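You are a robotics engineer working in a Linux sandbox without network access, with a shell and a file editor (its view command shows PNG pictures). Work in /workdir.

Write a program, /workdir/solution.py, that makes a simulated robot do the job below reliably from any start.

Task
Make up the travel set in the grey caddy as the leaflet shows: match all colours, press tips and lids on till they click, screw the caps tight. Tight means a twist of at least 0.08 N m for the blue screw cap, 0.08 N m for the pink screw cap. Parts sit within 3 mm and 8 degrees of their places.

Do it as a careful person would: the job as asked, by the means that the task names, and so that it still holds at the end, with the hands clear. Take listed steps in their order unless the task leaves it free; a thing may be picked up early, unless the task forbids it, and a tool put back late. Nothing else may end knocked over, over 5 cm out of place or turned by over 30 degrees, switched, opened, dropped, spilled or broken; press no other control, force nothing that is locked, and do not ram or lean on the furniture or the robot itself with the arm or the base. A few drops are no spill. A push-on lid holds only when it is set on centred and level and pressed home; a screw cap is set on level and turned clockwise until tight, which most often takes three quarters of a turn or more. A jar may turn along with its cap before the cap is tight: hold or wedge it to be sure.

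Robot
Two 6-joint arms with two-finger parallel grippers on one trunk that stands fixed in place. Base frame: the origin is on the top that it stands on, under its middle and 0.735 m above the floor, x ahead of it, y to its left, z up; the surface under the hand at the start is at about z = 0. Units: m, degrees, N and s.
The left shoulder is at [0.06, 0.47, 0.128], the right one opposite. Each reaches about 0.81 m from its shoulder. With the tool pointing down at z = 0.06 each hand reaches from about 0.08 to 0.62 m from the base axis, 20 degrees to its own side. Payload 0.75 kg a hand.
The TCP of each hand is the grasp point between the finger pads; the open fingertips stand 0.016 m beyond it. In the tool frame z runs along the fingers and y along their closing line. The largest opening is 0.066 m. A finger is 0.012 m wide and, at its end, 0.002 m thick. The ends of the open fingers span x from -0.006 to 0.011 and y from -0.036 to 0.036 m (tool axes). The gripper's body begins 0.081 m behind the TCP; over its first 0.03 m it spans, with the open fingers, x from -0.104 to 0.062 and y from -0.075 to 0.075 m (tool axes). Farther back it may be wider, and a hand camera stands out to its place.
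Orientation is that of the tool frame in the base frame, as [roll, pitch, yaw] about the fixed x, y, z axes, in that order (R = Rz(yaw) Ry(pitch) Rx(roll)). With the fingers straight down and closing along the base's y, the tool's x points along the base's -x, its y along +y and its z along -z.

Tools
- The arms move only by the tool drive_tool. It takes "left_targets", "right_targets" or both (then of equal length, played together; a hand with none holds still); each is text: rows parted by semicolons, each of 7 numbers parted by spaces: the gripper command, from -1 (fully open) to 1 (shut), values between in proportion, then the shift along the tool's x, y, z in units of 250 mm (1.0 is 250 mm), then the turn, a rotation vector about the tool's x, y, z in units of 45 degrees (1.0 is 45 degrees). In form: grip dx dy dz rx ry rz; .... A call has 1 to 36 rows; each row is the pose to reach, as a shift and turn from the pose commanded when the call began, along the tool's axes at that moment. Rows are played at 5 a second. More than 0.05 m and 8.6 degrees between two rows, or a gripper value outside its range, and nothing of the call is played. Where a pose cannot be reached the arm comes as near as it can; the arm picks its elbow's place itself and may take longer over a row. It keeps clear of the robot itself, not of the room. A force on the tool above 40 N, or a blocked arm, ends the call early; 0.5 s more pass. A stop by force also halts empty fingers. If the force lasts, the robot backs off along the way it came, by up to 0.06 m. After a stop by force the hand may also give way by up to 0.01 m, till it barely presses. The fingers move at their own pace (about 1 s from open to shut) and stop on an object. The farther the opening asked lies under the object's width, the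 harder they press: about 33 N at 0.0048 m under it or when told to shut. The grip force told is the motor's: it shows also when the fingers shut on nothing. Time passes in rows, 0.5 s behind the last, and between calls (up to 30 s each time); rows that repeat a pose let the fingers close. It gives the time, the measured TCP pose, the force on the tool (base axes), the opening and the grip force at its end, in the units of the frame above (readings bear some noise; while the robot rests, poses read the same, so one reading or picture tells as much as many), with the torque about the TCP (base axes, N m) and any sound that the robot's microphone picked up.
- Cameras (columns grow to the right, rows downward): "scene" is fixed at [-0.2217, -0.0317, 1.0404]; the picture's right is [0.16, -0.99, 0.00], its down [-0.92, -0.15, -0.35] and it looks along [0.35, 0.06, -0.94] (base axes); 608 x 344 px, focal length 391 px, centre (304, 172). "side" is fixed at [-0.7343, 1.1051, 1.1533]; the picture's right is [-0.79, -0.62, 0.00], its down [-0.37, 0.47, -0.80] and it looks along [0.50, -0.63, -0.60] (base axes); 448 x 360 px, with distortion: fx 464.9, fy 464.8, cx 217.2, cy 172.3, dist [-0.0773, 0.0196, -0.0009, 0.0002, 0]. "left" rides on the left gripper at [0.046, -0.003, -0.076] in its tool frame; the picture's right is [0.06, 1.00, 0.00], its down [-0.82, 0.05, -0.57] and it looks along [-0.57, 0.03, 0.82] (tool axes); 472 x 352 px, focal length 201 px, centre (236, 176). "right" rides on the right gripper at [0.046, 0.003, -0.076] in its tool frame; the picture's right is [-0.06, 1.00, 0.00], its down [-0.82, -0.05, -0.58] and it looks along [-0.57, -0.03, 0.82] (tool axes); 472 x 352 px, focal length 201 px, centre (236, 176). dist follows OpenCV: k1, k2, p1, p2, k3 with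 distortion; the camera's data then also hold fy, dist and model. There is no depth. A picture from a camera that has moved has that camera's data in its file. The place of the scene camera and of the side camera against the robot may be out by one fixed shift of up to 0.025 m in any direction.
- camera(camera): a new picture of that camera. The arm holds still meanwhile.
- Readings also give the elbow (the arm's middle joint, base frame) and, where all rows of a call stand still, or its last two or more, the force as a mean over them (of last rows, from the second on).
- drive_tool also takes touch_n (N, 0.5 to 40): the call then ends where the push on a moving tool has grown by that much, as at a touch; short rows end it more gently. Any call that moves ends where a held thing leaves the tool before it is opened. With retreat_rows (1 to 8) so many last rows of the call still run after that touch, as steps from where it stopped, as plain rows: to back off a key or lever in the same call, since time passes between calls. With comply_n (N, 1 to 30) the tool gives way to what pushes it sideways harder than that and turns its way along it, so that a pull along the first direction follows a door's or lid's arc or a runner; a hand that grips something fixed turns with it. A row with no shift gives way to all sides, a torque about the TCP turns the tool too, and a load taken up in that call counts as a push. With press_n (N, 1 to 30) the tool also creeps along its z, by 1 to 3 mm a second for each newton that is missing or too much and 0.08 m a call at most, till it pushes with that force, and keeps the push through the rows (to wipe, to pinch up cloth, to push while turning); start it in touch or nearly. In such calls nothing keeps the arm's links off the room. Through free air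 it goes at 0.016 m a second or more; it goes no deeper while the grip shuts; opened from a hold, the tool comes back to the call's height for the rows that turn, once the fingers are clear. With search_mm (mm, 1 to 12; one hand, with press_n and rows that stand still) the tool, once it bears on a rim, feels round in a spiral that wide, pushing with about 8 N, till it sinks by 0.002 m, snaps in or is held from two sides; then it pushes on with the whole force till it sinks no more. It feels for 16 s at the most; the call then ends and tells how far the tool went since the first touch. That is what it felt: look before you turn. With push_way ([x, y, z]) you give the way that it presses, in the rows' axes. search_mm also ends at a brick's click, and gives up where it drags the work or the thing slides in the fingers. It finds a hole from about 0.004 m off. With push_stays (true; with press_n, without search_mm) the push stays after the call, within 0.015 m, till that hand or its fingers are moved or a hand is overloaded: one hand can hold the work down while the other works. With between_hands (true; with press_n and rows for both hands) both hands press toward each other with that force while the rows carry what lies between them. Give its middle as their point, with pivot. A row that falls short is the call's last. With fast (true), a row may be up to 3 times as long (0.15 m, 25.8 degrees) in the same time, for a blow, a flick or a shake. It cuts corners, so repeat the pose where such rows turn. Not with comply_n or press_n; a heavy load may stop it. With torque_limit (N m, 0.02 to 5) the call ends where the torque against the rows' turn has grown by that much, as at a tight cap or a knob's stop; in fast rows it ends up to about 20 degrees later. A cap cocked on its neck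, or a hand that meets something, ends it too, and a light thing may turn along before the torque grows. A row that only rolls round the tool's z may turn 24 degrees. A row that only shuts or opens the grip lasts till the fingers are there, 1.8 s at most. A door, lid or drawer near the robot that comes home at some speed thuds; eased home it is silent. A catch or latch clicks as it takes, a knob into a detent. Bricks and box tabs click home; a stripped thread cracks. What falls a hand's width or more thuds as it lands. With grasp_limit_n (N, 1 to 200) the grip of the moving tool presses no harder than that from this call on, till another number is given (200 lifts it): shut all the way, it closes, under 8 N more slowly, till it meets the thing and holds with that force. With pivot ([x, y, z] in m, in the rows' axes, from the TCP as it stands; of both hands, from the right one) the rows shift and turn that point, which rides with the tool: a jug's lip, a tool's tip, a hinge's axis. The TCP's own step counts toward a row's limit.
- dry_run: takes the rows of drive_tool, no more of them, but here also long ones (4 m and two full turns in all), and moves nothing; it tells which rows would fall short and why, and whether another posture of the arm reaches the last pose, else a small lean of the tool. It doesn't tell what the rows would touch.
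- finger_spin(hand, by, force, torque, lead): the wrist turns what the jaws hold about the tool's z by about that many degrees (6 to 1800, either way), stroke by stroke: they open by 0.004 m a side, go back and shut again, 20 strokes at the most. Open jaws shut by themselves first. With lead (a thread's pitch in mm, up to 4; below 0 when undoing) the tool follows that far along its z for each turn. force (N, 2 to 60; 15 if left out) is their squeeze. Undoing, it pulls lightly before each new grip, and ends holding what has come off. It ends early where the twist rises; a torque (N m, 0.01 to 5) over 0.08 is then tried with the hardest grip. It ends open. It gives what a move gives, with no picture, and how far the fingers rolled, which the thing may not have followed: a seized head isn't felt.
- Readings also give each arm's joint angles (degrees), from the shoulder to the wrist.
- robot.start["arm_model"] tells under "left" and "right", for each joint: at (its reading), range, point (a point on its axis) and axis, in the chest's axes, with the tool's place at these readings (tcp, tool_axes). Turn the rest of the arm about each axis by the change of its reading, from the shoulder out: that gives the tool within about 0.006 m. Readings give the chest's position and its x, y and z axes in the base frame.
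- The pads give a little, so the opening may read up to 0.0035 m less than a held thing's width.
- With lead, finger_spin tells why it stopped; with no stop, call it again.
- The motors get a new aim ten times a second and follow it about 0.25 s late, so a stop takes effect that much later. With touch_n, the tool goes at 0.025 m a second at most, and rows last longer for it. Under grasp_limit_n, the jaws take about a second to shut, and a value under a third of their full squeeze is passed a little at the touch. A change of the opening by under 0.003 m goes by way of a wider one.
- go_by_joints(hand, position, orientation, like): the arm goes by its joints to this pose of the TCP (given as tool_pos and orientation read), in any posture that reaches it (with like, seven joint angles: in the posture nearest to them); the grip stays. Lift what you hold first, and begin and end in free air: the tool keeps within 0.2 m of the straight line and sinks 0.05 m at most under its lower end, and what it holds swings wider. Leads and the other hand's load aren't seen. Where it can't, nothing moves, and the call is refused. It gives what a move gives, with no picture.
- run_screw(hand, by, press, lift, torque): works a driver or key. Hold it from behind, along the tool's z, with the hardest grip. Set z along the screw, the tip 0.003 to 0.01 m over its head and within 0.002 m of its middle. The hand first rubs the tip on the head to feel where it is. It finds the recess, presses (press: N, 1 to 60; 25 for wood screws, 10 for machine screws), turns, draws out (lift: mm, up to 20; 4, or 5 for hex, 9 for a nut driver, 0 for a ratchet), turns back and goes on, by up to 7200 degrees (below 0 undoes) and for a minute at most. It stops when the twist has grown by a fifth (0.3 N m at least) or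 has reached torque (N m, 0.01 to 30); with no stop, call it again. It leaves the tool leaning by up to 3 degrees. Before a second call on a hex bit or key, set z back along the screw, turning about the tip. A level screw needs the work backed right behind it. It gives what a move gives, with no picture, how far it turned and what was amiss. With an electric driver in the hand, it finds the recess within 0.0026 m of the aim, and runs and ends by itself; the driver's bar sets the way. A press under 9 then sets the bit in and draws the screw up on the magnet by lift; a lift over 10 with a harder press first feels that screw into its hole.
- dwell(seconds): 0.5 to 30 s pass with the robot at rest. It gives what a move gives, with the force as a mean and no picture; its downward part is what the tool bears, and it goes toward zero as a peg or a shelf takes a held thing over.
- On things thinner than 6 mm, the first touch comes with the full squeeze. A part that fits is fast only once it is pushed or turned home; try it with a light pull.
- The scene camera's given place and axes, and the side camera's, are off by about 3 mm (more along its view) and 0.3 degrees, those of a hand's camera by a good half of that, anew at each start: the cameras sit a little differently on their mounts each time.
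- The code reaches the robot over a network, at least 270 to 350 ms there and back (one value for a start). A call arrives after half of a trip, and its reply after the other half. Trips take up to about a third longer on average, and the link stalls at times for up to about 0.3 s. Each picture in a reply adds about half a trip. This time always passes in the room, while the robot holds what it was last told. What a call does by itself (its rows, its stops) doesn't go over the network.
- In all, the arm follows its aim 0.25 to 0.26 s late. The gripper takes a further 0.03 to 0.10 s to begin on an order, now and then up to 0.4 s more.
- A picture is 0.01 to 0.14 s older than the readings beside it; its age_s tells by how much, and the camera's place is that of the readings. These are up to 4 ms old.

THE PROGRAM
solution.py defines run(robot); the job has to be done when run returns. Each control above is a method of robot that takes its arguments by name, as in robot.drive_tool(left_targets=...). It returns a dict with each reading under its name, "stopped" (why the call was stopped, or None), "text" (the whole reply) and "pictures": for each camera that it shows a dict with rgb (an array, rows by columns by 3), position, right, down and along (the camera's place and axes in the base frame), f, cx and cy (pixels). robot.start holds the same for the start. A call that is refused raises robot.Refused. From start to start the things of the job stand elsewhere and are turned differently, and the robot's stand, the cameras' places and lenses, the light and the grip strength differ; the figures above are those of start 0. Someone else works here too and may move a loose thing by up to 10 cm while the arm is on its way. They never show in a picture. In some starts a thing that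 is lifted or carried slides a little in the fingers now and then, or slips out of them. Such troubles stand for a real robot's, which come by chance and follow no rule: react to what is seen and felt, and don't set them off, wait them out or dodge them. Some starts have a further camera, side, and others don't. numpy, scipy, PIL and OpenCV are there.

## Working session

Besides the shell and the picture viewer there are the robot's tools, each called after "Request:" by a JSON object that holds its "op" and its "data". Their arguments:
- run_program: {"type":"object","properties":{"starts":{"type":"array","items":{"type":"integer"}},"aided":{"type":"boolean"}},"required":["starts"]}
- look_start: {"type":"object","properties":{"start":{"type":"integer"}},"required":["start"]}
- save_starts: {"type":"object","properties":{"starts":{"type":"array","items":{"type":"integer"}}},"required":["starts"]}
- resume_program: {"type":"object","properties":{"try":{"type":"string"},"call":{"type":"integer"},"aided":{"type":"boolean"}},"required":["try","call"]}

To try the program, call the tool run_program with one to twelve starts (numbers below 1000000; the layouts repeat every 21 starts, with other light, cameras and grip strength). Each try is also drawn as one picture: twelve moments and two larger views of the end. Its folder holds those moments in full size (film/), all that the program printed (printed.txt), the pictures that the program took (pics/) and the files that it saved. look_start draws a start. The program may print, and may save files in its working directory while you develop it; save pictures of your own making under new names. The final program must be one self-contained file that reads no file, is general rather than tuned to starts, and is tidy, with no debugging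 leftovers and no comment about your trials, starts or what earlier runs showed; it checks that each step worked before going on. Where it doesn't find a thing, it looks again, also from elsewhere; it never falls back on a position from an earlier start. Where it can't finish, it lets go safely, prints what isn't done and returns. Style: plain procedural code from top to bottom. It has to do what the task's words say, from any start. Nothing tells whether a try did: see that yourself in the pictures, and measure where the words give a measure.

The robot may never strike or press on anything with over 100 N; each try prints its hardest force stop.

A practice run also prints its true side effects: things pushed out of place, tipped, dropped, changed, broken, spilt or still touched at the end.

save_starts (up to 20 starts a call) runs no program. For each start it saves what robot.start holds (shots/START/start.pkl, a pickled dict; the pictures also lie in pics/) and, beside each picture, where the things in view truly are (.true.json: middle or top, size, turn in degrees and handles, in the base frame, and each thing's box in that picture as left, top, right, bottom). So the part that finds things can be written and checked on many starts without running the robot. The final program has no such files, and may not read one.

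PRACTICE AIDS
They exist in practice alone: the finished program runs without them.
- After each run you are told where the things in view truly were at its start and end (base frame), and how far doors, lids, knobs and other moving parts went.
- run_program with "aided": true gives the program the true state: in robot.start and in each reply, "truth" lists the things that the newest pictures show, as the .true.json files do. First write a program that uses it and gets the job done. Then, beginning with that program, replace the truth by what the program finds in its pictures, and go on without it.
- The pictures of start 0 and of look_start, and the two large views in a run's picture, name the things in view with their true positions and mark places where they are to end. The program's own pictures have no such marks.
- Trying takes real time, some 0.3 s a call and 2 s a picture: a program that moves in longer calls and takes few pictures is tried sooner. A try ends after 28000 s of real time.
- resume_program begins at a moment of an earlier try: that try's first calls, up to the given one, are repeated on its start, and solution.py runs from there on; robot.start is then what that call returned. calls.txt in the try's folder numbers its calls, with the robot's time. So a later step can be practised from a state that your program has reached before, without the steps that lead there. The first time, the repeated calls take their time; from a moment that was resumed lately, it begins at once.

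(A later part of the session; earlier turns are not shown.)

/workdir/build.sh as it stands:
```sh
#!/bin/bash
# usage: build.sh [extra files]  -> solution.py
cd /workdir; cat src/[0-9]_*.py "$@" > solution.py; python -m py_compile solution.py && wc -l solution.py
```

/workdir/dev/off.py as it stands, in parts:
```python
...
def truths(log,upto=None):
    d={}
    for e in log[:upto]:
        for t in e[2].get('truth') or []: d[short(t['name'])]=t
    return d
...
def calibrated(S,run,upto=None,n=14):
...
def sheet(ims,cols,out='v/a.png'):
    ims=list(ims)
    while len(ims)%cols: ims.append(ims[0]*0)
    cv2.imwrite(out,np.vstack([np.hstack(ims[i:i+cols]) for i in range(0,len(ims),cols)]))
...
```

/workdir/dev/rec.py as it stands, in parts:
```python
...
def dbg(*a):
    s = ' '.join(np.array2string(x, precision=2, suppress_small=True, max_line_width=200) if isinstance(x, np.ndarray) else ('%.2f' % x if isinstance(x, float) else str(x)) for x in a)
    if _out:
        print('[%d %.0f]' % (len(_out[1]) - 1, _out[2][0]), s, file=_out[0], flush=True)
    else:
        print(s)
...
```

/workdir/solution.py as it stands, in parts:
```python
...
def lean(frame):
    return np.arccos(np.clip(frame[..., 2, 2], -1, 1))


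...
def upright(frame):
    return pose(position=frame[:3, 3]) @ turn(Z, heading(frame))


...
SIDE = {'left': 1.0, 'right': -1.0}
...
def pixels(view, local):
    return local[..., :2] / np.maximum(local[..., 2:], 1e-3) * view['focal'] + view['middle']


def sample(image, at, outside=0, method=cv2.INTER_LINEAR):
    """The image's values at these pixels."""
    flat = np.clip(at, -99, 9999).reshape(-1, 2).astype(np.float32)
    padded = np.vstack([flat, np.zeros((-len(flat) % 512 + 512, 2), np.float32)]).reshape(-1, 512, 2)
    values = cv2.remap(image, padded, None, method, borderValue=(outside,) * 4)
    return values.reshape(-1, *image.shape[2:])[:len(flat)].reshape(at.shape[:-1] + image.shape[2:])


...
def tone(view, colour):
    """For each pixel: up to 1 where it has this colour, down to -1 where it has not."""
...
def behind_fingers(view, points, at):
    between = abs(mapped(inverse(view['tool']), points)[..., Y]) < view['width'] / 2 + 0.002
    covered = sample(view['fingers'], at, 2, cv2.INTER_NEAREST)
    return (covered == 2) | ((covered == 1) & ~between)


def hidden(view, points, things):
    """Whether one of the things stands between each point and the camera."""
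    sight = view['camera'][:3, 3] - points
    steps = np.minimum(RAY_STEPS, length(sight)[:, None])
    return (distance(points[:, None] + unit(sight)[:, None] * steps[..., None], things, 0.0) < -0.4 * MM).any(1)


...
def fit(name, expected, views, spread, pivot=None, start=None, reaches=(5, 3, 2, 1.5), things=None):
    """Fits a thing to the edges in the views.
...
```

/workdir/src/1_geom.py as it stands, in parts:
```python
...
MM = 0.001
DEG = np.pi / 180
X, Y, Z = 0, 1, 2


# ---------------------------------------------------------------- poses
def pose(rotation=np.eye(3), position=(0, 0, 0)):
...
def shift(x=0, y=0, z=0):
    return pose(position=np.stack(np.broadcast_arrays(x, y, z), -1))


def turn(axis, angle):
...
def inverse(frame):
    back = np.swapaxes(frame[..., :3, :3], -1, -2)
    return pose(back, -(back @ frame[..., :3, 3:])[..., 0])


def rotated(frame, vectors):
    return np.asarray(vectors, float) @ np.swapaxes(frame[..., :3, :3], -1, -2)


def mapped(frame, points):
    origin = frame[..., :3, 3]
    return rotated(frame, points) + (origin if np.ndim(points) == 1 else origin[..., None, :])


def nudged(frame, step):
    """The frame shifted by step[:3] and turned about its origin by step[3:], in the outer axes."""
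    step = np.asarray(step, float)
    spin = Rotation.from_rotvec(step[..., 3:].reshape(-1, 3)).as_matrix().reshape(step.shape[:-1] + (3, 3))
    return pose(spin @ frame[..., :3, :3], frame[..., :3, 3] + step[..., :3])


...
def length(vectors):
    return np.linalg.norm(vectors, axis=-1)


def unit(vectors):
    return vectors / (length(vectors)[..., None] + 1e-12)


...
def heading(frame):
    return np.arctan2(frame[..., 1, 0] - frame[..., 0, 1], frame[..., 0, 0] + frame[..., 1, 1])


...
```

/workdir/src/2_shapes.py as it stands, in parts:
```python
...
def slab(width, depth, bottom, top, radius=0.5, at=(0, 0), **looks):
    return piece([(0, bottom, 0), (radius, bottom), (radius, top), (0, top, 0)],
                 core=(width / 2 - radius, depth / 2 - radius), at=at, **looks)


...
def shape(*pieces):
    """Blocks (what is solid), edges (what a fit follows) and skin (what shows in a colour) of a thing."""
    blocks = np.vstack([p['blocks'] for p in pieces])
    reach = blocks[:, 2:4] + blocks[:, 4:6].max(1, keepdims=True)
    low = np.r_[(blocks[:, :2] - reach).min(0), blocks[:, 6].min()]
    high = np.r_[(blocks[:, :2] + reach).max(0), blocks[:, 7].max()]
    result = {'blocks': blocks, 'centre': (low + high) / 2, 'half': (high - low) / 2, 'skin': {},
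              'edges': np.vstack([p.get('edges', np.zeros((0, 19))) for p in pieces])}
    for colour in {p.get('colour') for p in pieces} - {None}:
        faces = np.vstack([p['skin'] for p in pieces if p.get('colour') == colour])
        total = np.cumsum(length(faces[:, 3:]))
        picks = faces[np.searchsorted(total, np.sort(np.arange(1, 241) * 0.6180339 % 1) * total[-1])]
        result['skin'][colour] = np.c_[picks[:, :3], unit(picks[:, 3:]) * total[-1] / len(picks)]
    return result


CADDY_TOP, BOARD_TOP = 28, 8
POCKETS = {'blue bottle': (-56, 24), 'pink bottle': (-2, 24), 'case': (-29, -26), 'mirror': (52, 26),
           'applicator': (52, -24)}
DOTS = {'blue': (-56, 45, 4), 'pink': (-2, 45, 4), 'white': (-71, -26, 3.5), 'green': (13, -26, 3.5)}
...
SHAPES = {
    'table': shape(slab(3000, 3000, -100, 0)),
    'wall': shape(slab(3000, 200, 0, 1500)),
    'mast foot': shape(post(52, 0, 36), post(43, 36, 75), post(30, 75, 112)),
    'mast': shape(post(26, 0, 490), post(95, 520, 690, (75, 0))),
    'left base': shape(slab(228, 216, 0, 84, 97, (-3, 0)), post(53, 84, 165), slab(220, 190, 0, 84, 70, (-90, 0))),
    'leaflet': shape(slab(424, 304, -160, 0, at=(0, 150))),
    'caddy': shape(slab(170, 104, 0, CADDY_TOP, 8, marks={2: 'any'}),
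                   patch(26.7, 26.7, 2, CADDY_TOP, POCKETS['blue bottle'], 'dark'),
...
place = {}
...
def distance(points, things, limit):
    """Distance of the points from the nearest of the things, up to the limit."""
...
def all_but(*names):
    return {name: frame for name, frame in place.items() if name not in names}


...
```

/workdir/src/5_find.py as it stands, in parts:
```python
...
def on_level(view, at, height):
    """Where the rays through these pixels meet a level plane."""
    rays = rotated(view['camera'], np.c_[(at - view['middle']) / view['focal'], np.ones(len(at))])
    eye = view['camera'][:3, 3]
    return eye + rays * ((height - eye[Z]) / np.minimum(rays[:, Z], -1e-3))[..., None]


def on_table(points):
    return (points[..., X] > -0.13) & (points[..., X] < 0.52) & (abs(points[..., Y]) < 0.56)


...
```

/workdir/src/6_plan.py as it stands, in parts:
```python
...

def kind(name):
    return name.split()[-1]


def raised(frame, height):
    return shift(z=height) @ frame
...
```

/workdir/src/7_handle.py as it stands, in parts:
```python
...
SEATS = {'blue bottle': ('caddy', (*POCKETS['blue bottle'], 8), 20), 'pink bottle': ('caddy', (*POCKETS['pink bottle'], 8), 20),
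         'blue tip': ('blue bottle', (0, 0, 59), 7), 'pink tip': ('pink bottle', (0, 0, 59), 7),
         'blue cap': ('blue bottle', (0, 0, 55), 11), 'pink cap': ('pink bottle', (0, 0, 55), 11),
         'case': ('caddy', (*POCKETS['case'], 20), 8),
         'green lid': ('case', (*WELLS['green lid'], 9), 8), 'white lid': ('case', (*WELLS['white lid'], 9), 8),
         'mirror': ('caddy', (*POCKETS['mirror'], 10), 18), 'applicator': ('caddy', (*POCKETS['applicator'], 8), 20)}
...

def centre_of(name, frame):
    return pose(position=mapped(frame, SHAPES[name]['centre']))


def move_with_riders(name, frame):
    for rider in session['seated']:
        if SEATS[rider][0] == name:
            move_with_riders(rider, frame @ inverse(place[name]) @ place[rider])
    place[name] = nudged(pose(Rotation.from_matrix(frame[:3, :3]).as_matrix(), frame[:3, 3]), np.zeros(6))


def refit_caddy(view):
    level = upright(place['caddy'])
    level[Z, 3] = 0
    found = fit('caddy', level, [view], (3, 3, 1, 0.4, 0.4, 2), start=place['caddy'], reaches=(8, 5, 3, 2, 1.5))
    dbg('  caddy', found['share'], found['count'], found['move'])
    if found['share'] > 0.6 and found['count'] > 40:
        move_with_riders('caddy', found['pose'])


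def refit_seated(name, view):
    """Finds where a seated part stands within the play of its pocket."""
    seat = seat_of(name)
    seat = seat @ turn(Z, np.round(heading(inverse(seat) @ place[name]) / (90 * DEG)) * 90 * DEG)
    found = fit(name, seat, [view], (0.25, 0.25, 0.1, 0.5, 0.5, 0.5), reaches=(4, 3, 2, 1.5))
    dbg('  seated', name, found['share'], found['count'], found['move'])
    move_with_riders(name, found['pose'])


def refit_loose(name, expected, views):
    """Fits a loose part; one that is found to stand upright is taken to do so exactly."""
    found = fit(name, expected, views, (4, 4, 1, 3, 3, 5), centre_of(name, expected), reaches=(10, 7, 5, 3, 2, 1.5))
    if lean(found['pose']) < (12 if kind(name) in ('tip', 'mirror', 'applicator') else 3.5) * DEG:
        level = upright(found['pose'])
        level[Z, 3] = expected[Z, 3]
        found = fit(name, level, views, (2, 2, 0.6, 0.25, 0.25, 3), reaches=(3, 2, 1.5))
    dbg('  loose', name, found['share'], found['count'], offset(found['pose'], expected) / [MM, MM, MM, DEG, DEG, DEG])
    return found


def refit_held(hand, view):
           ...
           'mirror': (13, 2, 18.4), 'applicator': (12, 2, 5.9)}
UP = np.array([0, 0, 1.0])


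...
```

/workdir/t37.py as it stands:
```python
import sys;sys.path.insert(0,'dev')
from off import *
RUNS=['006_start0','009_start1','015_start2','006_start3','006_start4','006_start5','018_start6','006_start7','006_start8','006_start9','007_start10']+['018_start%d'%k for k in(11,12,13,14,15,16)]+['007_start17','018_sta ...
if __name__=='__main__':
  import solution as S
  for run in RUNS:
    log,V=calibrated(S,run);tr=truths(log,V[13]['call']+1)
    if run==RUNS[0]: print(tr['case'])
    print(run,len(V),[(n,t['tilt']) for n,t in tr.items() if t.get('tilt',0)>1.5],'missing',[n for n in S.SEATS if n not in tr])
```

View /workdir/v/a.png

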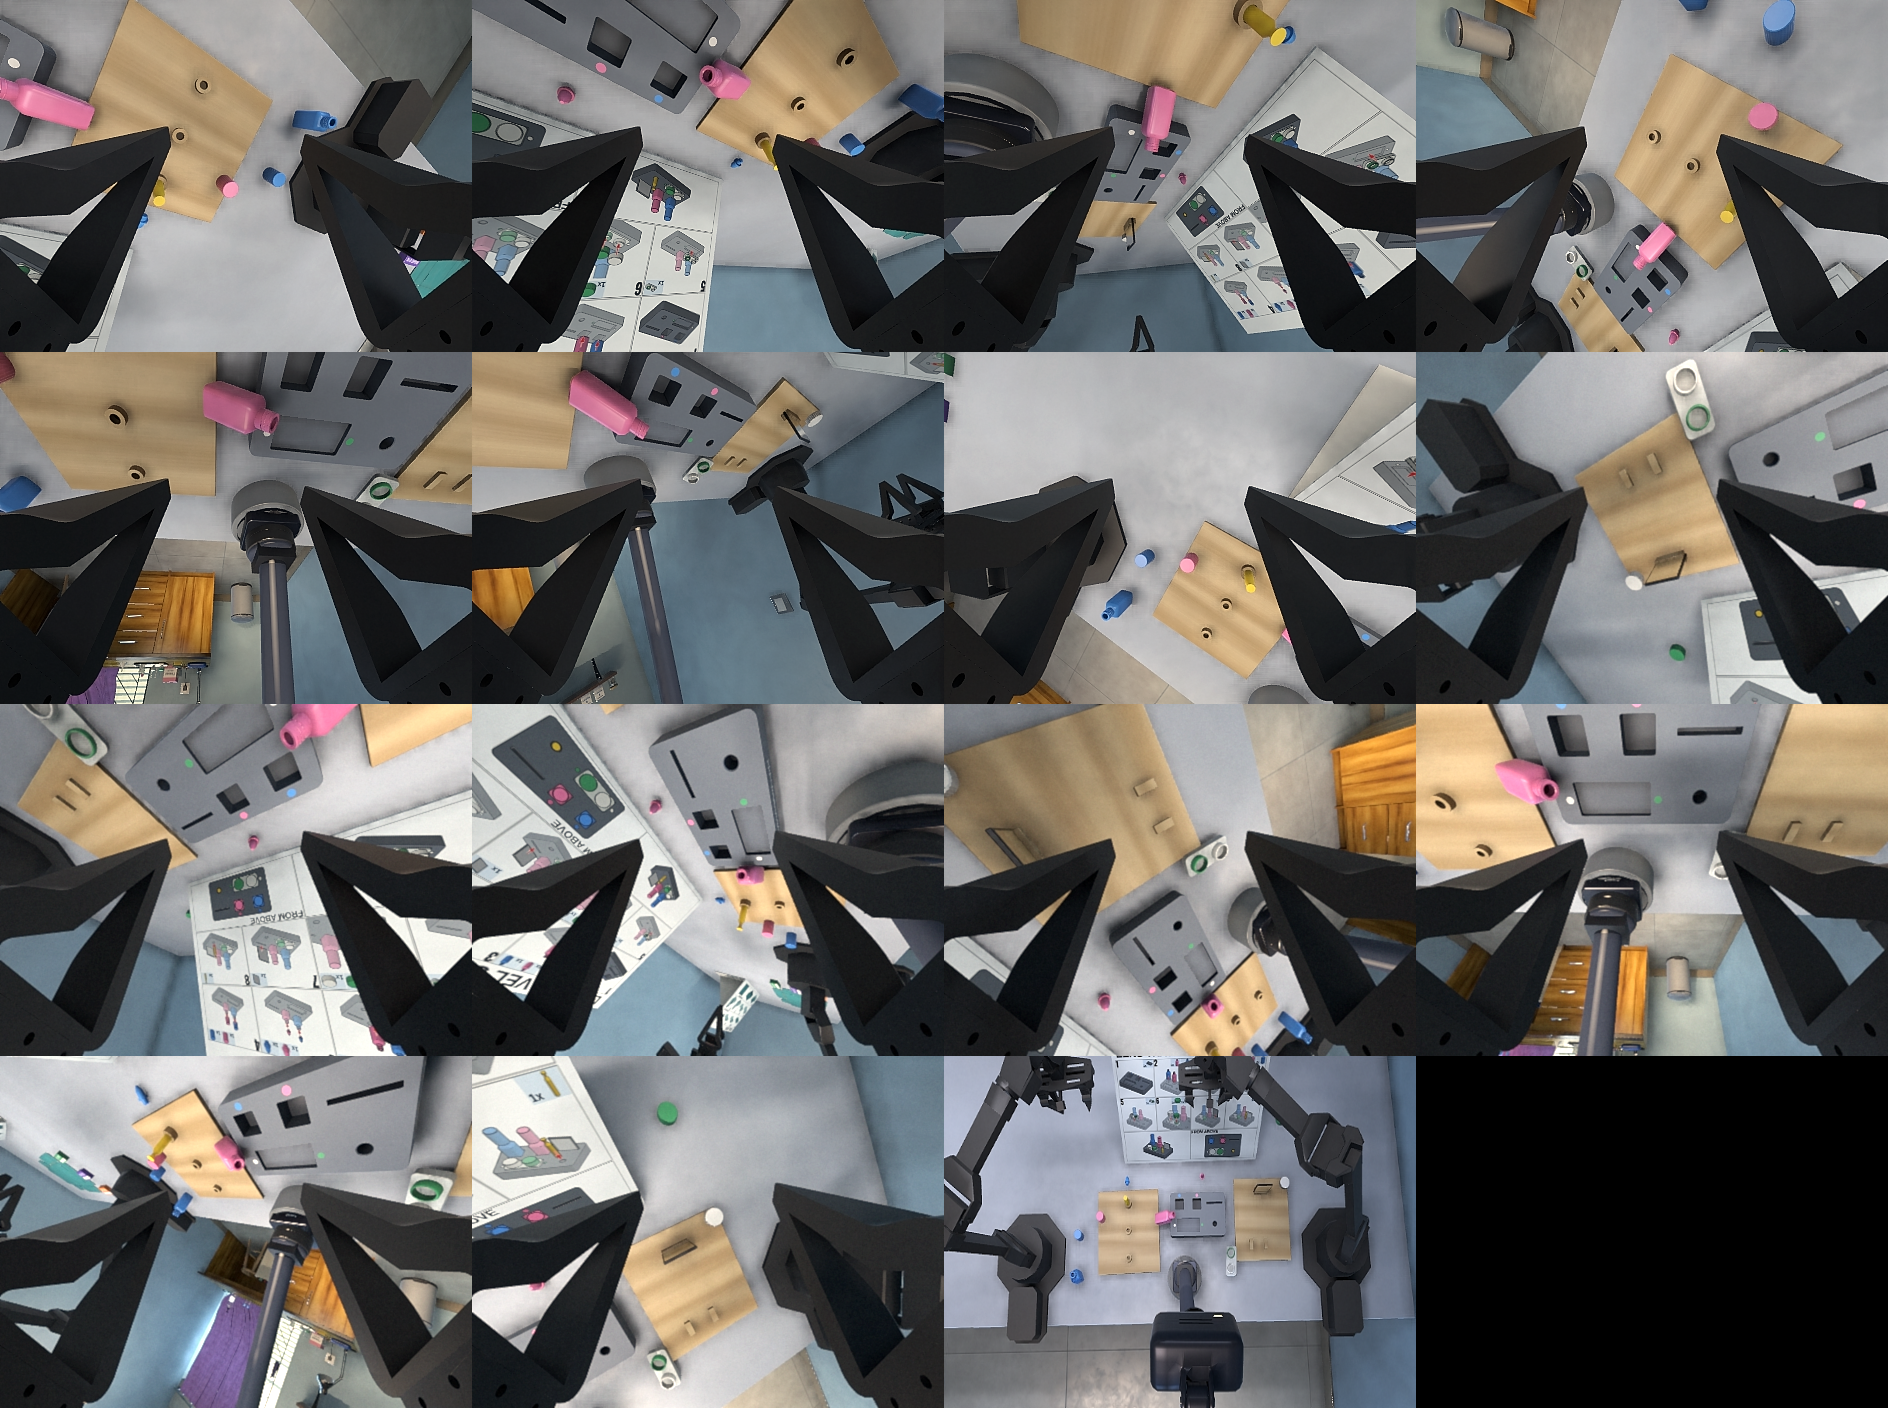

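```bash
cd /workdir && python - <<'E'
s=open('src/2_shapes.py').read()
s=s.replace("""    'leaflet': shape(slab(424, 304, -160, 0, at=(0, 150))),
""","""    'leaflet': shape(slab(424, 304, -160, 0, at=(0, 150), marks={2: 'any'}),
                     slab(112, 69, -0.1, 0, 5, at=(102, 49.5), colour='dark')),
""")
open('src/2_shapes.py','w').write(s)
s=open('src/5_find.py').read()
s+='''

# ---------------------------------------------------------------- finding parts

# Tilts in which each kind of part comes to rest on a level face, and others to try for one that leans on something.
RESTS = {'bottle': ((0, 90), (50,)), 'cap': ((0, 90, 180), ()), 'tip': ((0, 104, 65), ()), 'lid': ((0,), (20, 90)),
         'case': ((0,), ()), 'applicator': ((90,), (0,)), 'mirror': ((90,), (0,)), 'board': ((0,), ())}
# What each board holds upright, and where.
HOLDERS = {'left board': ('applicator', (0, 65, 8)), 'right board': ('mirror', (0, 66, 8))}
LOOSE = ('blue bottle', 'pink bottle', 'blue cap', 'pink cap', 'blue tip', 'pink tip', 'green lid', 'case', 'white lid')


def kind(name):
    return name.split()[-1]


def middle_of(name, frame):
    return mapped(frame, SHAPES[name]['centre'])


def ground(points):
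    """Height of the table, board or caddy under each point."""
    heights = np.zeros(points.shape[:-1])
    for name, top in (('left board', BOARD_TOP), ('right board', BOARD_TOP), ('caddy', CADDY_TOP)):
        if name in place:
            over = (abs(mapped(inverse(place[name]), points)[..., :2]) < SHAPES[name]['half'][:2] - 1.5 * MM).all(-1)
            heights[over] = top * MM
    return heights


def dropped(name, frames):
    """The poses, raised or lowered till the thing touches the ground."""
    if name in ('leaflet', *HOLDERS):
        return frames
    points = mapped(frames, SHAPES[name]['hull'])
    return shift(z=(ground(points) - points[..., Z]).max(-1)) @ frames


def silhouette(view, name):
    mask = np.zeros(view['fingers'].shape, np.uint8)
    local = mapped(inverse(view['camera']) @ place[name], SHAPES[name]['hull'])
    if local[:, Z].min() > 0.02:
        outline = cv2.convexHull(np.round(pixels(view, local)).astype(np.int32))
        cv2.polylines(cv2.fillConvexPoly(mask, outline, 1), [outline], True, 1, 3)
    return mask


def evidence(view, name):
    """Per colour of a thing: what each pixel says for it, and whether it has a say at all.

    Pixels that the fingers or other parts account for have none; colour on the leaflet or off the table counts less.
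    """
    if 'plain' not in view:
        at = np.mgrid[:view['fingers'].shape[0]:4, :view['fingers'].shape[1]:4][::-1].reshape(2, -1).T + 1.5
        floor, eye = on_level(view, at, 0), view['camera'][:3, 3]
        plain = on_table(floor)
        if name != 'leaflet':
            near, far = mapped(inverse(place['leaflet']), eye), mapped(inverse(place['leaflet']), floor)
            on_panel = near + (far - near) * (near[Z] / (near[Z] - far[:, Z:]))
            plain &= (far[:, Z] > 0) | (abs(on_panel - SHAPES['leaflet']['centre']) > SHAPES['leaflet']['half'])[:, :2].any(1)
        plain = cv2.resize(plain.reshape(-1, (view['fingers'].shape[1] + 3) // 4).astype(np.float32), view['fingers'].shape[::-1])
        if name != 'leaflet':
            view['plain'] = plain
    say = 1 - view['fingers']
    for other in SEATS:
        if other in place and other != name:
            say &= 1 - silhouette(view, other)
    most = 0.2 + 0.8 * (plain if name == 'leaflet' else view['plain'])
    return {colour: cv2.merge([np.minimum(tone(view, colour), most) * say, say.astype(np.float32)]) for colour in SHAPES[name]['skin']}


def coverage(name, frames, views, maps, stride=1):
    """For each pose: how much of the picture speaks for it less how much against it, and how much has a say."""
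    total = np.zeros(frames.shape[:-2] + (2,))
    for view, images in zip(views, maps):
        seen = inverse(view['camera']) @ frames
        sums = 0
        for colour, skin in SHAPES[name]['skin'].items():
            local, faces = mapped(seen, skin[::stride, :3]), rotated(seen, skin[::stride, 3:])
            sizes = np.maximum(-(faces * local).sum(-1), 0) * (local[..., Z] > 0.03) / np.maximum(local[..., Z], 0.03) ** 3
            sums = sums + (sample(images[colour], pixels(view, local)) * sizes[..., None]).sum(-2)
        total += sums * stride * view['focal'] ** 2 * length(middle_of(name, seen))[..., None] / 0.25
    return total[..., 0], total[..., 1]


def views_on(point, views, things):
    """Indices of the views that have the point in sight."""
    chosen = []
    for k, view in enumerate(views):
        local = mapped(inverse(view['camera']), point)
        inside = (abs(pixels(view, local) - view['middle']) < view['middle'] + 20).all()
        if local[Z] > 0.03 and inside and not hidden(view, point[None], things)[0]:
            chosen.append(k)
    return chosen


def rest_poses(name):
    """The ways in which a thing may lie, with its middle at the origin."""
    if name == 'leaflet':
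        return turn(Z, np.arange(-120, -59, 10) * DEG) @ turn(X, 62 * DEG) @ shift(*-SHAPES[name]['skin']['dark'][:, :3].mean(0))
    about = SHAPES[name]['skin']['green'][:, :3].mean(0) if name == 'case' else SHAPES[name]['centre']
    frames = []
    for tilt in sum(RESTS[kind(name)], ()):
        span = 360 if tilt % 180 else {'case': 360, 'board': 180, 'mirror': 180, 'bottle': 90}.get(kind(name), 1)
        frames.append(turn(Z, np.arange(0, span, 22.5) * DEG) @ turn(X, tilt * DEG) @ shift(*-about))
    return np.concatenate(frames)


def seeds_of(name, views, maps):
    """Rest poses laid on each patch of the thing's colour."""
    colour = 'green' if name == 'case' else next(iter(SHAPES[name]['skin']))
    rests = rest_poses(name)
    usual = length(SHAPES[name]['skin'][colour][:, 3:]).sum() / 4
    heights = -mapped(rests, SHAPES[name]['hull'])[..., Z].min(-1)
    if name == 'leaflet':
        heights = -rests[:, Z, 3]
    for view, images in zip(views, maps):
        _, _, stats, middles = cv2.connectedComponentsWithStats((images[colour][..., 0] > 0.25).astype(np.uint8))
        for at, area in zip(middles[1:], stats[1:, cv2.CC_STAT_AREA]):
            points = on_level(view, at[None], heights[:, None])[:, 0]
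            share = area / usual * (length(points[0] - view['camera'][:3, 3]) / view['focal']) ** 2
            if area >= 5 and 0.08 < share < 6 and on_table(points[0]):
                frames = shift(*points.T) @ rests
                lifts = (dropped(name, frames) - frames)[:, Z, 3]
                yield points[0] + lifts[0] * UP, dropped(name, shift(*on_level(view, at[None], (heights + lifts)[:, None])[:, 0].T) @ rests)


def improved(name, frame, views, maps):
    """Searches round a pose for one that covers its colour better."""
    rng = np.random.default_rng(0)
    size = length(SHAPES[name]['half'][:2])
    tipping = 0 if name in ('leaflet', *HOLDERS) else 8 * DEG
    spread = np.r_[[min(0.3 * size, 0.02) + 0.002] * 2, 0, tipping, tipping, 12 * DEG]
    for scale in (1, 1, 0.7, 0.5, 0.35, 0.25):
        about = pose(position=mapped(frame, np.vstack(list(SHAPES[name]['skin'].values()))[:, :3].mean(0)))
        steps = rng.normal(0, 1, (48, 6)) * spread * scale * rng.integers(0, 2, (48, 2))[:, [0, 0, 0, 1, 1, 0]]
        frames = dropped(name, nudged(about, steps) @ inverse(about) @ frame)
        frame = frames[coverage(name, frames, views, maps, 2)[0].argmax()]
    return frame


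def candidates(name, views, count=5):
    """The likeliest poses of a thing, each with the views that show it."""
    maps = [evidence(view, name) for view in views]
    blocking = {other: place[other] for other in ('mast', 'mast foot', 'caddy', 'left base', 'right base')}
    solid = {other: frame for other, frame in all_but(name, 'table', 'caddy', *HOLDERS).items()}
    found = []
    for point, frames in seeds_of(name, views, maps):
        some = views_on(point, views, blocking if name == 'leaflet' else {**blocking, 'leaflet': place['leaflet']})
        gains = coverage(name, frames, [views[k] for k in some], [maps[k] for k in some], 4)[0]
        for k in np.argsort(-gains)[:3]:
            if gains[k] > 0:
                found.append((gains[k], frames[k], some))
    chosen = []
    for _, frame, some in sorted(found, key=lambda entry: -entry[0]):
        if name != 'leaflet' and distance(mapped(frame, SHAPES[name]['hull']), solid, 0.0).min() < -0.008:
            continue
        if all(length(middle_of(name, frame) - middle_of(name, other)) > 0.012 or frame[:3, Z] @ other[:3, Z] < 0.8 for other, _ in chosen):
            chosen.append((frame, some))
        if len(chosen) == count:
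            break
    for frame, some in chosen:
        own, own_maps = [views[k] for k in some], [maps[k] for k in some]
        yield improved(name, frame, own, own_maps), own, own_maps
'''
open('src/5_find.py','w').write(s)
s=open('src/6_plan.py').read()
s=s.replace('''def kind(name):
    return name.split()[-1]


''','')
open('src/6_plan.py','w').write(s)
s=open('src/7_handle.py').read()
s=s.replace("UP = np.array([0, 0, 1.0])\n","")
open('src/7_handle.py','w').write(s)
s=open('src/1_geom.py').read()
s=s.replace("X, Y, Z = 0, 1, 2\n","X, Y, Z = 0, 1, 2\nUP = np.array([0, 0, 1.0])\n")
open('src/1_geom.py','w').write(s)
s=open('src/2_shapes.py').read()
s=s.replace("""        result['skin'][colour] = np.c_[picks[:, :3], unit(picks[:, 3:]) * total[-1] / len(picks)]
    return result""","""        result['skin'][colour] = np.c_[picks[:, :3], unit(picks[:, 3:]) * total[-1] / len(picks)]
    if len(result['edges']):
        points = result['edges'][:, :3]
        ways = np.random.default_rng(0).normal(0, 1, (300, 3)) / result['half'] ** 0.5
        extremes = points[np.unique((points @ ways.T).argmax(0))]
        result['hull'] = np.vstack([extremes] + [skin[::6, :3] for skin in result['skin'].values()])
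    return result""")
open('src/2_shapes.py','w').write(s)
E
./build.sh dev/rec.py && cat > t39.py <<'E'
from t37 import *
import solution as S
np.set_printoptions(precision=1)
for k in map(int,sys.argv[1:]):
    run=RUNS[k];log,V=calibrated(S,run);V=V[:14];tr=truths(log,V[13]['call']+1);d=S.place['caddy'][:2,3]-tr['caddy']['centre'][:2]
    print(run,d*1000,{n:len(S.SHAPES[n]['hull']) for n in S.SEATS} if k==0 else '')
    for n in('leaflet','left board','right board'):
        t0=time.time();t=tr[n]
        for T,own,maps in S.candidates(n,V):
            g,a=S.coverage(n,T,own,maps)
            F=T@S.inverse(S.LEAFLET_PANEL) if n=='leaflet' else T
            print('  ',n,len(own),'%.0f %.2f'%(g,g/a),(F[:3,3]-np.r_[d+t['centre'][:2],0])*1000,'%.1f'%(S.heading(F)/S.DEG-t['yaw']))
        print('  %.1fs'%(time.time()-t0))
E
python t39.py 0 12
```

```text
1425 solution.py
006_start0 [ 0.8 -0.3] {'blue bottle': 135, 'pink bottle': 135, 'blue tip': 199, 'pink tip': 199, 'blue cap': 117, 'pink cap': 117, 'case': 135, 'green lid': 114, 'white lid': 114, 'mirror': 82, 'applicator': 117}
   leaflet 7 12789 0.55 [ 4.7 -2.7 -0. ] -0.6
   leaflet 7 14157 0.62 [ 0.5 -0.4  0. ] -0.0
   leaflet 7 13914 0.61 [ 0.  -0.1 -0. ] -0.6
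   leaflet 6 14327 0.68 [-0.2 -0.1 -0. ] 0.9
   leaflet 6 14060 0.67 [ 4.1 -2.3 -0. ] -2.5
  0.4s
   left board 10 136627 0.74 [ 0.5 -0.2  0. ] 92.7
   left board 11 110034 0.55 [-31.2 -13.9   0. ] 117.5
   left board 10 136538 0.75 [-2.6  5.4  0. ] 93.4
   left board 10 134997 0.75 [-4.2  7.   0. ] 87.6
   left board 9 119527 0.72 [4.9 1.5 0. ] 90.3
  0.3s
   right board 10 135154 0.78 [-29.1 414.6   0. ] 99.6
   right board 11 154142 0.86 [-15.7 405.5   0. ] 186.3
   right board 10 137048 0.81 [-18.5 408.3   0. ] 188.5
   right board 10 135440 0.78 [-26.6 414.5   0. ] 99.4
   right board 9 114235 0.75 [-16.  420.2   0. ] 95.1
  0.3s
018_start12 [ 1.6 -2.4] 
   leaflet 7 14162 0.61 [ 2.3  0.2 -0. ] -0.3
   leaflet 7 14296 0.61 [2.5 0.6 0. ] -1.8
   leaflet 7 14005 0.60 [ 1.1  1.7 -0. ] -1.5
   leaflet 6 14665 0.68 [ 5.6 -0.1 -0. ] -3.2
   leaflet 6 14952 0.70 [-0.1  4.5 -0. ] 1.1
  0.4s
   left board 9 117082 0.73 [-2.8 15.1  0. ] 88.0
   left board 11 150311 0.78 [-8.1 -0.2  0. ] -91.8
   left board 10 127959 0.71 [-20.4   0.9   0. ] 93.8
   left board 11 111414 0.54 [-15.8 -20.4   0. ] 131.9
   left board 9 133019 0.84 [-5.6  4.6  0. ] 186.3
  0.3s
   right board 9 132396 0.93 [-23.8 415.1   0. ] 180.0
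   right board 10 128661 0.78 [-46.2 417.4   0. ] 97.8
   right board 9 118635 0.79 [-22. 422.   0.] 86.5
   right board 11 154046 0.91 [-21.2 415.7   0. ] 175.6
   right board 11 158870 0.94 [-26.2 415.8   0. ] 180.1
  0.3s
```

```bash
cd /workdir && python - <<'E'
s=open('src/5_find.py').read()
s=s.replace("if area >= 5 and 0.08 < share < 6 and on_table(points[0]):","if area >= 5 and 0.08 < share < 6 and on_table(points[0]) and SIDE.get(name.split()[0], 0) * points[0, Y] >= 0:")
s+='''

def centre_of(name, frame):
    return pose(position=middle_of(name, frame))


def settled(name, frame):
    """The pose in which a part found about so would rest on a level face; None if it must lean on something."""
    tilt = min(RESTS[kind(name)][0] + RESTS[kind(name)][1][:kind(name) in ('applicator', 'mirror')], key=lambda tilt: abs(tilt * DEG - lean(frame)))
    slack = {'tip': 18, 'applicator': 12, 'mirror': 12, 'cap': 8, 'bottle': 4, 'lid': 6, 'case': 3.5}[kind(name)]
    up = rotated(inverse(frame), UP)
    side = unit(up * [1, 1, 0])
    if kind(name) in ('bottle', 'mirror'):
        side = np.round(side)
    wanted = unit(side * np.sin(tilt * DEG) + UP * np.cos(tilt * DEG))
    if up @ wanted < np.cos(slack * DEG):
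        return None
    about = centre_of(name, frame)
    level = nudged(about, np.r_[0, 0, 0, np.cross(rotated(frame, wanted), UP)]) @ inverse(about) @ frame
    points = mapped(level, SHAPES[name]['hull'])
    lowest = points[points[:, Z] < points[:, Z].min() + 1.5 * MM]
    under = np.median(ground(lowest))
    return shift(z=under - points[:, Z].min()) @ level if abs(under - points[:, Z].min()) < 5 * MM else None


def fit_loose(name, expected, views, reaches, spread=(4, 4, 2, 6, 6, 8)):
    """Fits a loose part; one that is found to rest on a level face is taken to do so exactly."""
    found = fit(name, expected, views, spread, centre_of(name, expected), reaches=reaches)
    level = settled(name, found['pose'])
    if level is not None:
        firm = fit(name, level, views, (2, 2, 0.8, 0.25, 0.25, 3), centre_of(name, level), reaches=(3, 2, 1.5))
        if firm['count'] > 0.85 * found['count']:
            return firm
    return found


def locate(name, views):
    """The best fit of a loose part anywhere in these views, or None."""
    best = None
    for frame, own, maps in candidates(name, views):
        found = fit_loose(name, frame, own, (4, 3, 2, 1.5))
        gain, area = coverage(name, found['pose'], own, maps)
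        found.update(merit=max(gain, 0) * found['share'], filled=gain / (area + 1e-6), views=len(own))
        dbg('     cand', name, middle_of(name, found['pose']) / MM, lean(found['pose']) / DEG, found['views'], 'gain', gain, found['filled'], 'edges', found['count'], found['share'])
        if not best or found['merit'] > best['merit']:
            best = found
    return best


def locate_fixtures(views):
    """Finds the leaflet, the boards and what these hold."""
    trials = [fit('leaflet', frame, own, (8, 8, 1, 0.3, 0.3, 3), reaches=(8, 5, 3, 2)) for frame, own, _ in candidates('leaflet', views, 3)]
    if trials:
        place['leaflet'] = max(trials, key=lambda trial: trial['count'])['pose']
    for view in views:
        view.pop('plain', None)
    for board, (name, spot) in HOLDERS.items():
        trials = [fit(board, frame @ turn(Z, quarter * DEG), own, (15, 15, 1, 0.2, 0.2, 8), reaches=(14, 10, 6, 4, 2))
                  for frame, own, _ in candidates(board, views, 2) for quarter in (0, 90)]
        if trials:
            best = max(trials, key=lambda trial: trial['count'])
            dbg('     board', best['count'], best['share'], [round(t['count']) for t in trials])
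            frames = [upright(best['pose']) @ turn(Z, half * DEG) @ shift(z=-best['pose'][Z, 3]) for half in (0, 180)]
            held = [fit(name, frame @ shift(*np.array(spot) * MM), views, (2, 2, 1, 1, 1, 2), reaches=(4, 3, 2, 1.5)) for frame in frames]
            k = int(held[1]['count'] > held[0]['count'])
            dbg('     held', [(round(t['count']), round(t['share'], 2)) for t in held], held[k]['move'])
            place[board] = frames[k]
            place[name] = held[k]['pose']
'''
open('src/5_find.py','w').write(s)
s=open('src/7_handle.py').read()
s=s.replace('''def centre_of(name, frame):
    return pose(position=mapped(frame, SHAPES[name]['centre']))


''','')
open('src/7_handle.py','w').write(s)
E
./build.sh dev/rec.py && cat > t39.py <<'E'
from t37 import *
import solution as S,os
np.set_printoptions(precision=1)
if not os.environ.get('V'): S.dbg=lambda *a:0
for k in map(int,sys.argv[1:]):
    run=RUNS[k];log,V=calibrated(S,run);V=V[:14];tr=truths(log,V[13]['call']+1);d=S.place['caddy'][:2,3]-tr['caddy']['centre'][:2]
    t0=time.time();S.locate_fixtures(V);t1=time.time();out=[]
    for n in('leaflet','left board','right board','mirror','applicator'):
        t=tr[n];T=S.place[n];F=T@S.inverse(S.LEAFLET_PANEL) if n=='leaflet' else T
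        e=(F[:3,3]-np.r_[d+t['centre'][:2],t['foot_top_z'][0]])*1000;y=(S.heading(F)/S.DEG-t['yaw']+180)%360-180
        if n=='applicator':y=0
        if np.abs(e).max()>3.5 or abs(y)>2.5 or os.environ.get('V'): out.append('   !! %s %s %.1f'%(n,e,y))
    for n in S.LOOSE:
        f=S.locate(n,V);t=tr.get(n)
        if not f: out.append('   !! %s none'%n);continue
        S.place[n]=T=f['pose'];s='%s views %d filled %.2f share %.2f count %.0f'%(n,f['views'],f['filled'],f['share'],f['count'])
        if not t: out.append('   ?? '+s+str(S.middle_of(n,T)));continue
        e=(S.middle_of(n,T)-np.r_[d,0]-t['centre'])*1000;tl=S.lean(T)/S.DEG;y=0
        if n=='case' or 'bottle' in n and tl<20: y=(S.heading(T)/S.DEG-t['yaw']+180)%360-180
        if 'bottle' in n: y=(y+45)%90-45
        bad=np.abs(e).max()>4 or abs(tl-t.get('tilt',0))>6 or abs(y)>6
        if bad or f['filled']<0.55 or f['share']<0.6 or os.environ.get('V'): out.append('   %s %s err %s tilt %.0f/%.0f yaw %.0f'%('!!' if bad else '  ',s,e,tl,t.get('tilt',0),y))
    print(k,run,'%.1fs %.1fs'%(t1-t0,time.time()-t1));print('\n'.join(out))
    pickle.dump(dict(S.place),open('v/place_%d.pkl'%k,'wb'))
E
V=1 python t39.py 12
```

```text
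1489 solution.py
     board 491.48 0.66 [271, 383, 285, 491]
     held [(200, np.float64(0.71)), (31, np.float64(0.11))] [ 1.32  0.36 -0.08  0.44 -0.72  0.69]
     board 377.16 0.71 [377, 221, 89, 328]
     held [(55, np.float64(0.13)), (155, np.float64(0.7))] [ 0.64  0.56 -1.08 -0.32  0.18 -0.02]
     cand blue bottle [  8.95 321.14  33.86] 0.21 7 gain 5066.63 0.91 edges 193.08 0.84
     cand blue bottle [  8.95 321.14  33.85] 0.21 7 gain 5219.59 0.91 edges 192.75 0.84
     cand blue bottle [ 10.53 316.33  35.53] 10.59 8 gain 4978.18 0.88 edges 164.17 0.65
     cand blue bottle [105.3  330.53  17.02] 99.37 7 gain 574.67 0.10 edges 56.27 0.22
     cand blue bottle [  4.12 336.65  18.14] 113.40 8 gain 3924.84 0.68 edges 75.45 0.33
     cand pink bottle [143.51  53.75  33.69] 50.87 13 gain 16250.72 0.95 edges 717.80 0.83
     cand pink bottle [143.51  53.75  33.68] 50.87 13 gain 16248.3 0.95 edges 712.76 0.83
     cand pink bottle [143.51  53.76  33.68] 50.88 12 gain 16247.86 0.95 edges 711.94 0.83
     cand pink bottle [143.51  53.75  33.69] 50.87 13 gain 16253.67 0.95 edges 715.60 0.83
     cand pink bottle [143.51  53.74  33.7 ] 50.84 13 gain 16252.49 0.95 edges 718.03 0.83
     cand blue cap [105.77 321.86  16.65] 0.07 7 gain 2729.33 0.78 edges 169.96 0.89
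     cand blue cap [105.36 326.16  16.08] 135.39 7 gain 2241.76 0.65 edges 90.70 0.47
     cand blue cap [105.78 321.51  11.61] 90.00 7 gain 1383.87 0.41 edges 73.53 0.25
     cand blue cap [103.9  324.01  15.23] 124.56 7 gain 2260.49 0.62 edges 75.75 0.37
     cand blue cap [105.82 321.8   16.7 ] 179.87 7 gain 2057.93 0.75 edges 190.39 0.69
     cand pink cap [147.4  254.27  24.86] 0.24 8 gain 1222.62 0.50 edges 167.53 0.86
     cand pink cap [147.39 255.46  24.53] 121.80 7 gain 622.95 0.25 edges 83.52 0.33
     cand pink cap [152.49 256.2   22.19] 68.58 7 gain 483.18 0.19 edges 54.06 0.26
     cand pink cap [147.67 261.18  22.64] 70.96 8 gain 513.79 0.19 edges 76.14 0.28
     cand pink cap [144.5  256.5   23.33] 63.37 8 gain 465.97 0.16 edges 56.15 0.23
     cand blue tip [241.59 177.44   6.18] 104.09 8 gain 505.03 0.75 edges 84.98 0.66
     cand blue tip [237.2  175.49   8.56] 65.01 8 gain 469.56 0.72 edges 63.61 0.55
     cand blue tip [241.6  177.45   6.17] 104.09 8 gain 510.8 0.76 edges 85.33 0.66
     cand pink tip [249.38 -62.75  12.95] 0.11 9 gain 1062.62 0.92 edges 146.70 0.83
     cand pink tip [253.23 -63.7    7.05] 119.44 9 gain 790.84 0.72 edges 99.93 0.55
     cand pink tip [253.02 -64.04   6.91] 122.27 9 gain 793.26 0.73 edges 97.63 0.54
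     cand pink tip [249.39 -62.75  12.96] 0.11 9 gain 1061.1 0.92 edges 145.65 0.82
     cand pink tip [249.38 -62.75  12.96] 0.11 9 gain 1064.84 0.92 edges 147.60 0.84
     cand green lid [ 396.75 -322.64    6.14] 3.17 2 gain 869.02 0.94 edges 54.50 0.87
     cand white lid [  20.1  -101.37   10.85] 17.06 8 gain 1692.48 0.68 edges 17.41 0.11
     cand white lid [   0.14 -113.97   14.59] 100.33 9 gain 1309.38 0.67 edges 4.16 0.03
     cand white lid [   4.5  -113.69    8.  ] 23.11 9 gain 1229.16 0.54 edges 13.50 0.11
     cand white lid [-48.02 -84.3   15.95] 108.16 4 gain 613.29 0.93 edges 8.34 0.23
     cand white lid [-53.05 -85.81  12.64] 34.63 4 gain 609.09 0.93 edges 7.35 0.21
12 018_start12 1.8s 4.9s
   !! leaflet [-0.7  2.4 -2.3] -0.4
   !! left board [-2.   0.7  0. ] 0.1
   !! right board [ 1.1 -0.9  0. ] 0.2
   !! mirror [ 1.8 -0.1 -1.1] 0.2
   !! applicator [-0.7  1.5 -0.1] 0.0
      blue bottle views 7 filled 0.91 share 0.84 count 193 err [-1.6 -0.4  0.9] tilt 0/0 yaw -1
      pink bottle views 13 filled 0.95 share 0.83 count 718 err [-0.1  0.2 -0.3] tilt 51/51 yaw 0
      blue cap views 7 filled 0.78 share 0.89 count 170 err [-2.8  0.3  0.7] tilt 0/0 yaw 0
      pink cap views 8 filled 0.50 share 0.86 count 168 err [-1.2  0.7  0.9] tilt 0/0 yaw 0
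      blue tip views 8 filled 0.75 share 0.66 count 85 err [-1.   1.9  0.2] tilt 104/104 yaw 0
      pink tip views 9 filled 0.92 share 0.84 count 148 err [0.8 0.7 1. ] tilt 0/0 yaw 0
      green lid views 2 filled 0.94 share 0.87 count 54 err [2.2 1.8 0.1] tilt 3/0 yaw 0
   !! case none
   !! white lid views 8 filled 0.68 share 0.11 count 17 err [-206.5  221.1   -3.2] tilt 17/0 yaw 0
```

```bash
cd /workdir && cat > t40.py <<'E'
from t37 import *
import solution as S
name,col=sys.argv[1:3];ims=[]
for k in map(int,sys.argv[3:]):
    run=RUNS[k];log,V=calibrated(S,run);V=V[:14];tr=truths(log,V[13]['call']+1);d=S.place['caddy'][:2,3]-tr['caddy']['centre'][:2]
    c=np.r_[d,0]+tr[name]['centre'];row=[]
    for v in V:
        loc=S.mapped(S.inverse(v['camera']),c);u=S.pixels(v,loc)
        if loc[2]>0.03 and 5<u[0]<467 and 5<u[1]<347 and not S.behind_fingers(v,c,u):
            size=150;r=1.7*S.length(S.SHAPES[name]['half'])*201/S.length(loc);sc=size/2/r
            M=np.array([[sc,0,size/2-sc*u[0]],[0,sc,size/2-sc*u[1]]])
            a=cv2.warpAffine(np.ascontiguousarray(v['rgb'][...,::-1].astype(np.uint8)),M,(size,size),flags=cv2.INTER_CUBIC)
            b=cv2.warpAffine(((S.tone(v,col)+1)*127).astype(np.uint8),M,(size,size))
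            row.append((S.length(loc),np.vstack([a,cv2.merge([b]*3)])))
    row=[r[1] for r in sorted(row,key=lambda r:r[0])[:4]]
    while len(row)<4: row.append(np.zeros((300,150,3),np.uint8))
    cv2.putText(row[0],str(k),(2,14),0,0.5,(0,0,255),2);ims+=row
sheet(ims,12)
E
python t40.py "white lid" white 0 1 2 3 4 5 6 7 8 9 10 11 12 13 14 && echo ok
```

```text
ok
```

View /workdir/v/a.png

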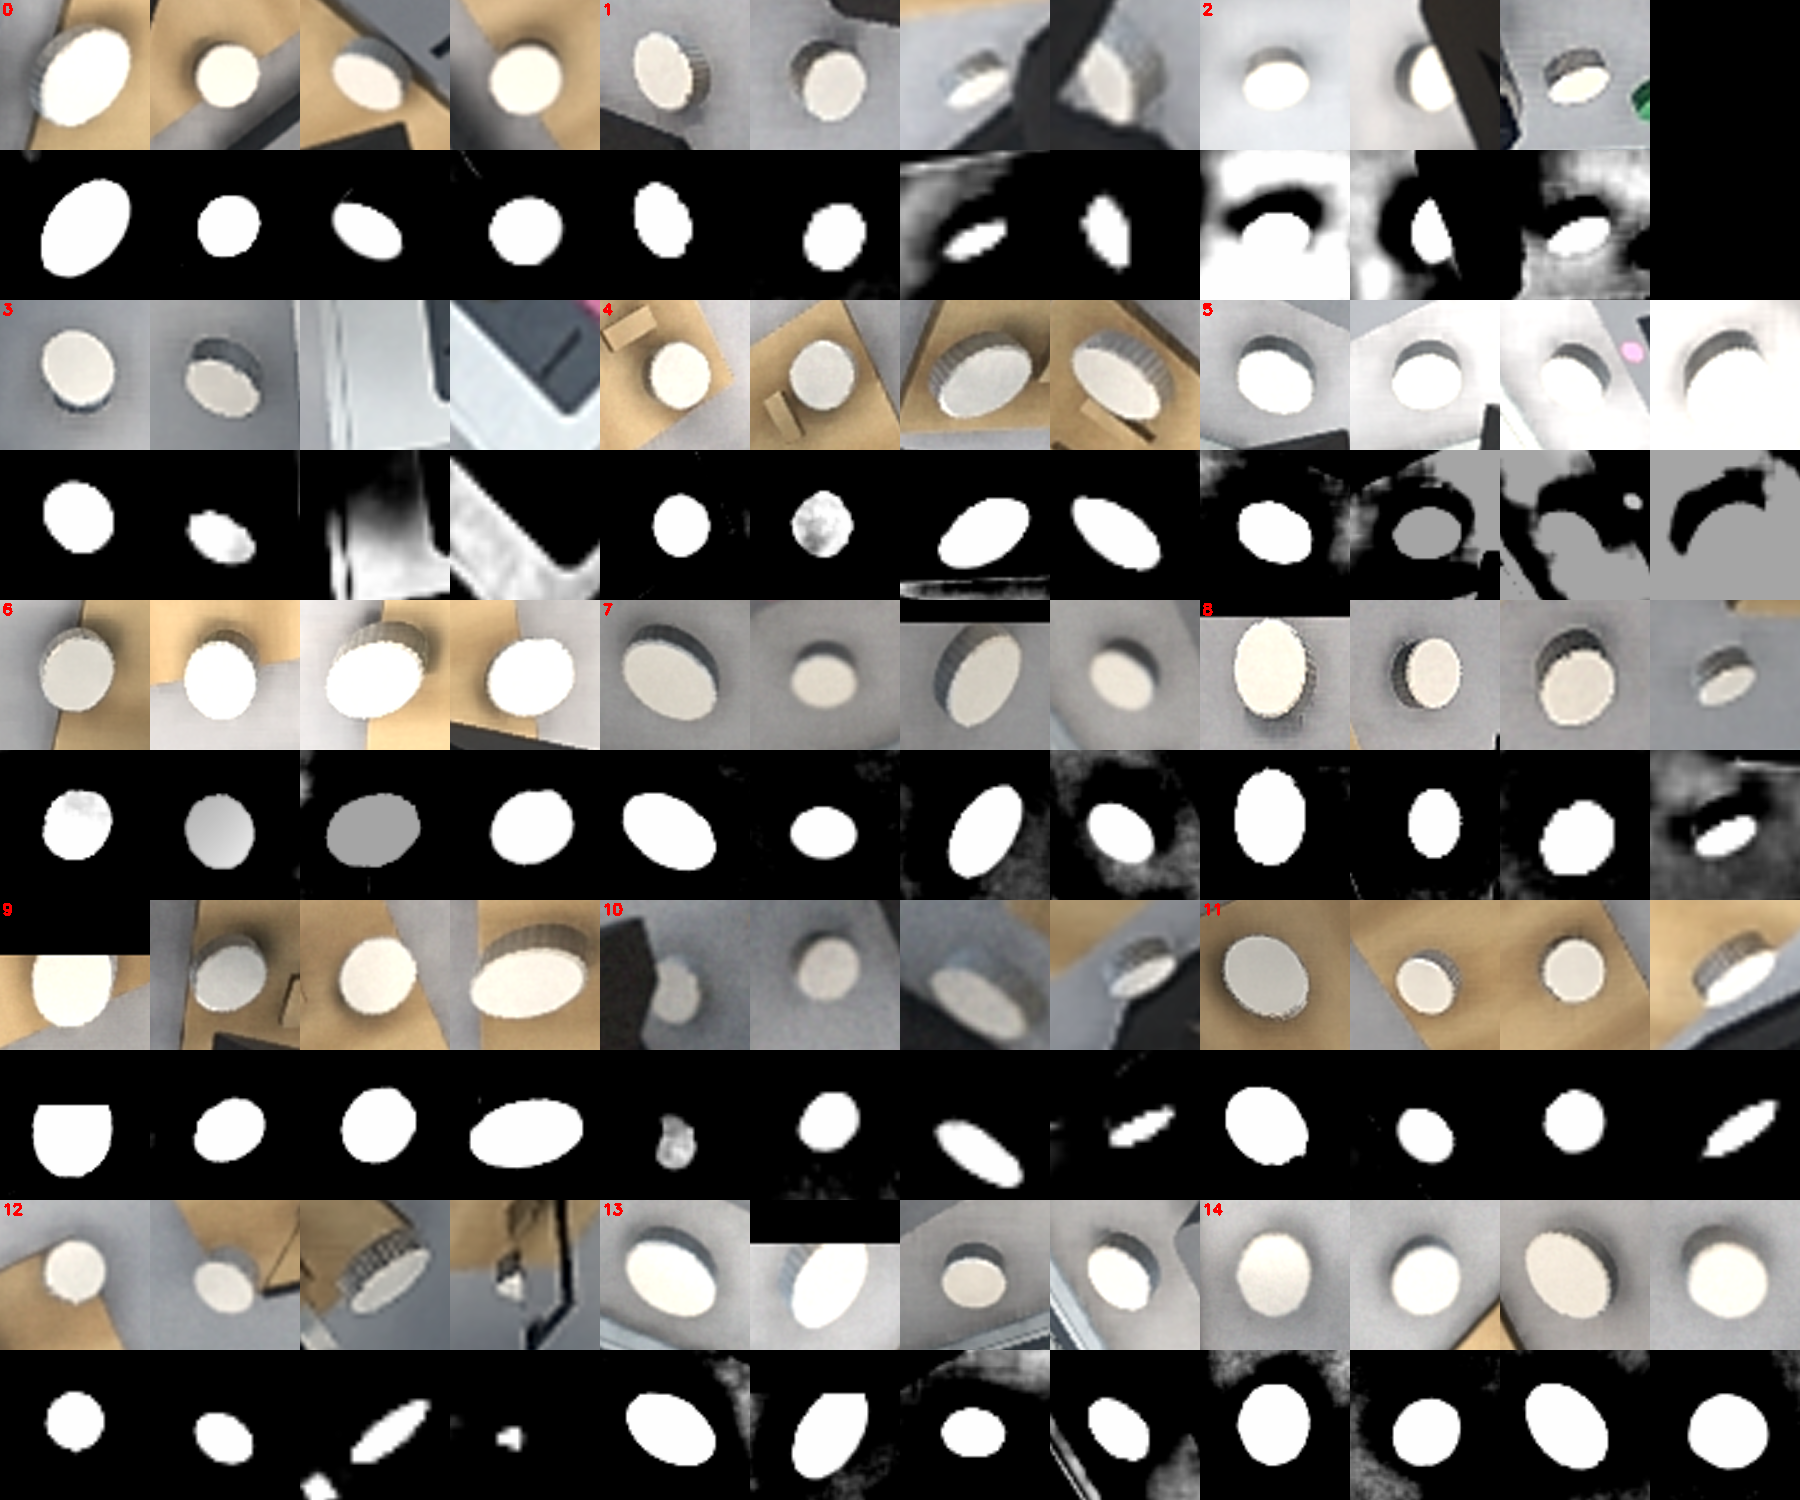

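```bash
cd /workdir && python t40.py "case" green 0 1 2 3 4 5 6 7 8 && cp v/a.png v/b.png && python t40.py "pink cap" pink 12 5 7 10 15 19 && python -c "
import cv2,numpy as np
cv2.imwrite('v/a.png',np.vstack([cv2.imread('v/b.png'),cv2.imread('v/a.png')]))" && echo ok
```

```text
ok
```

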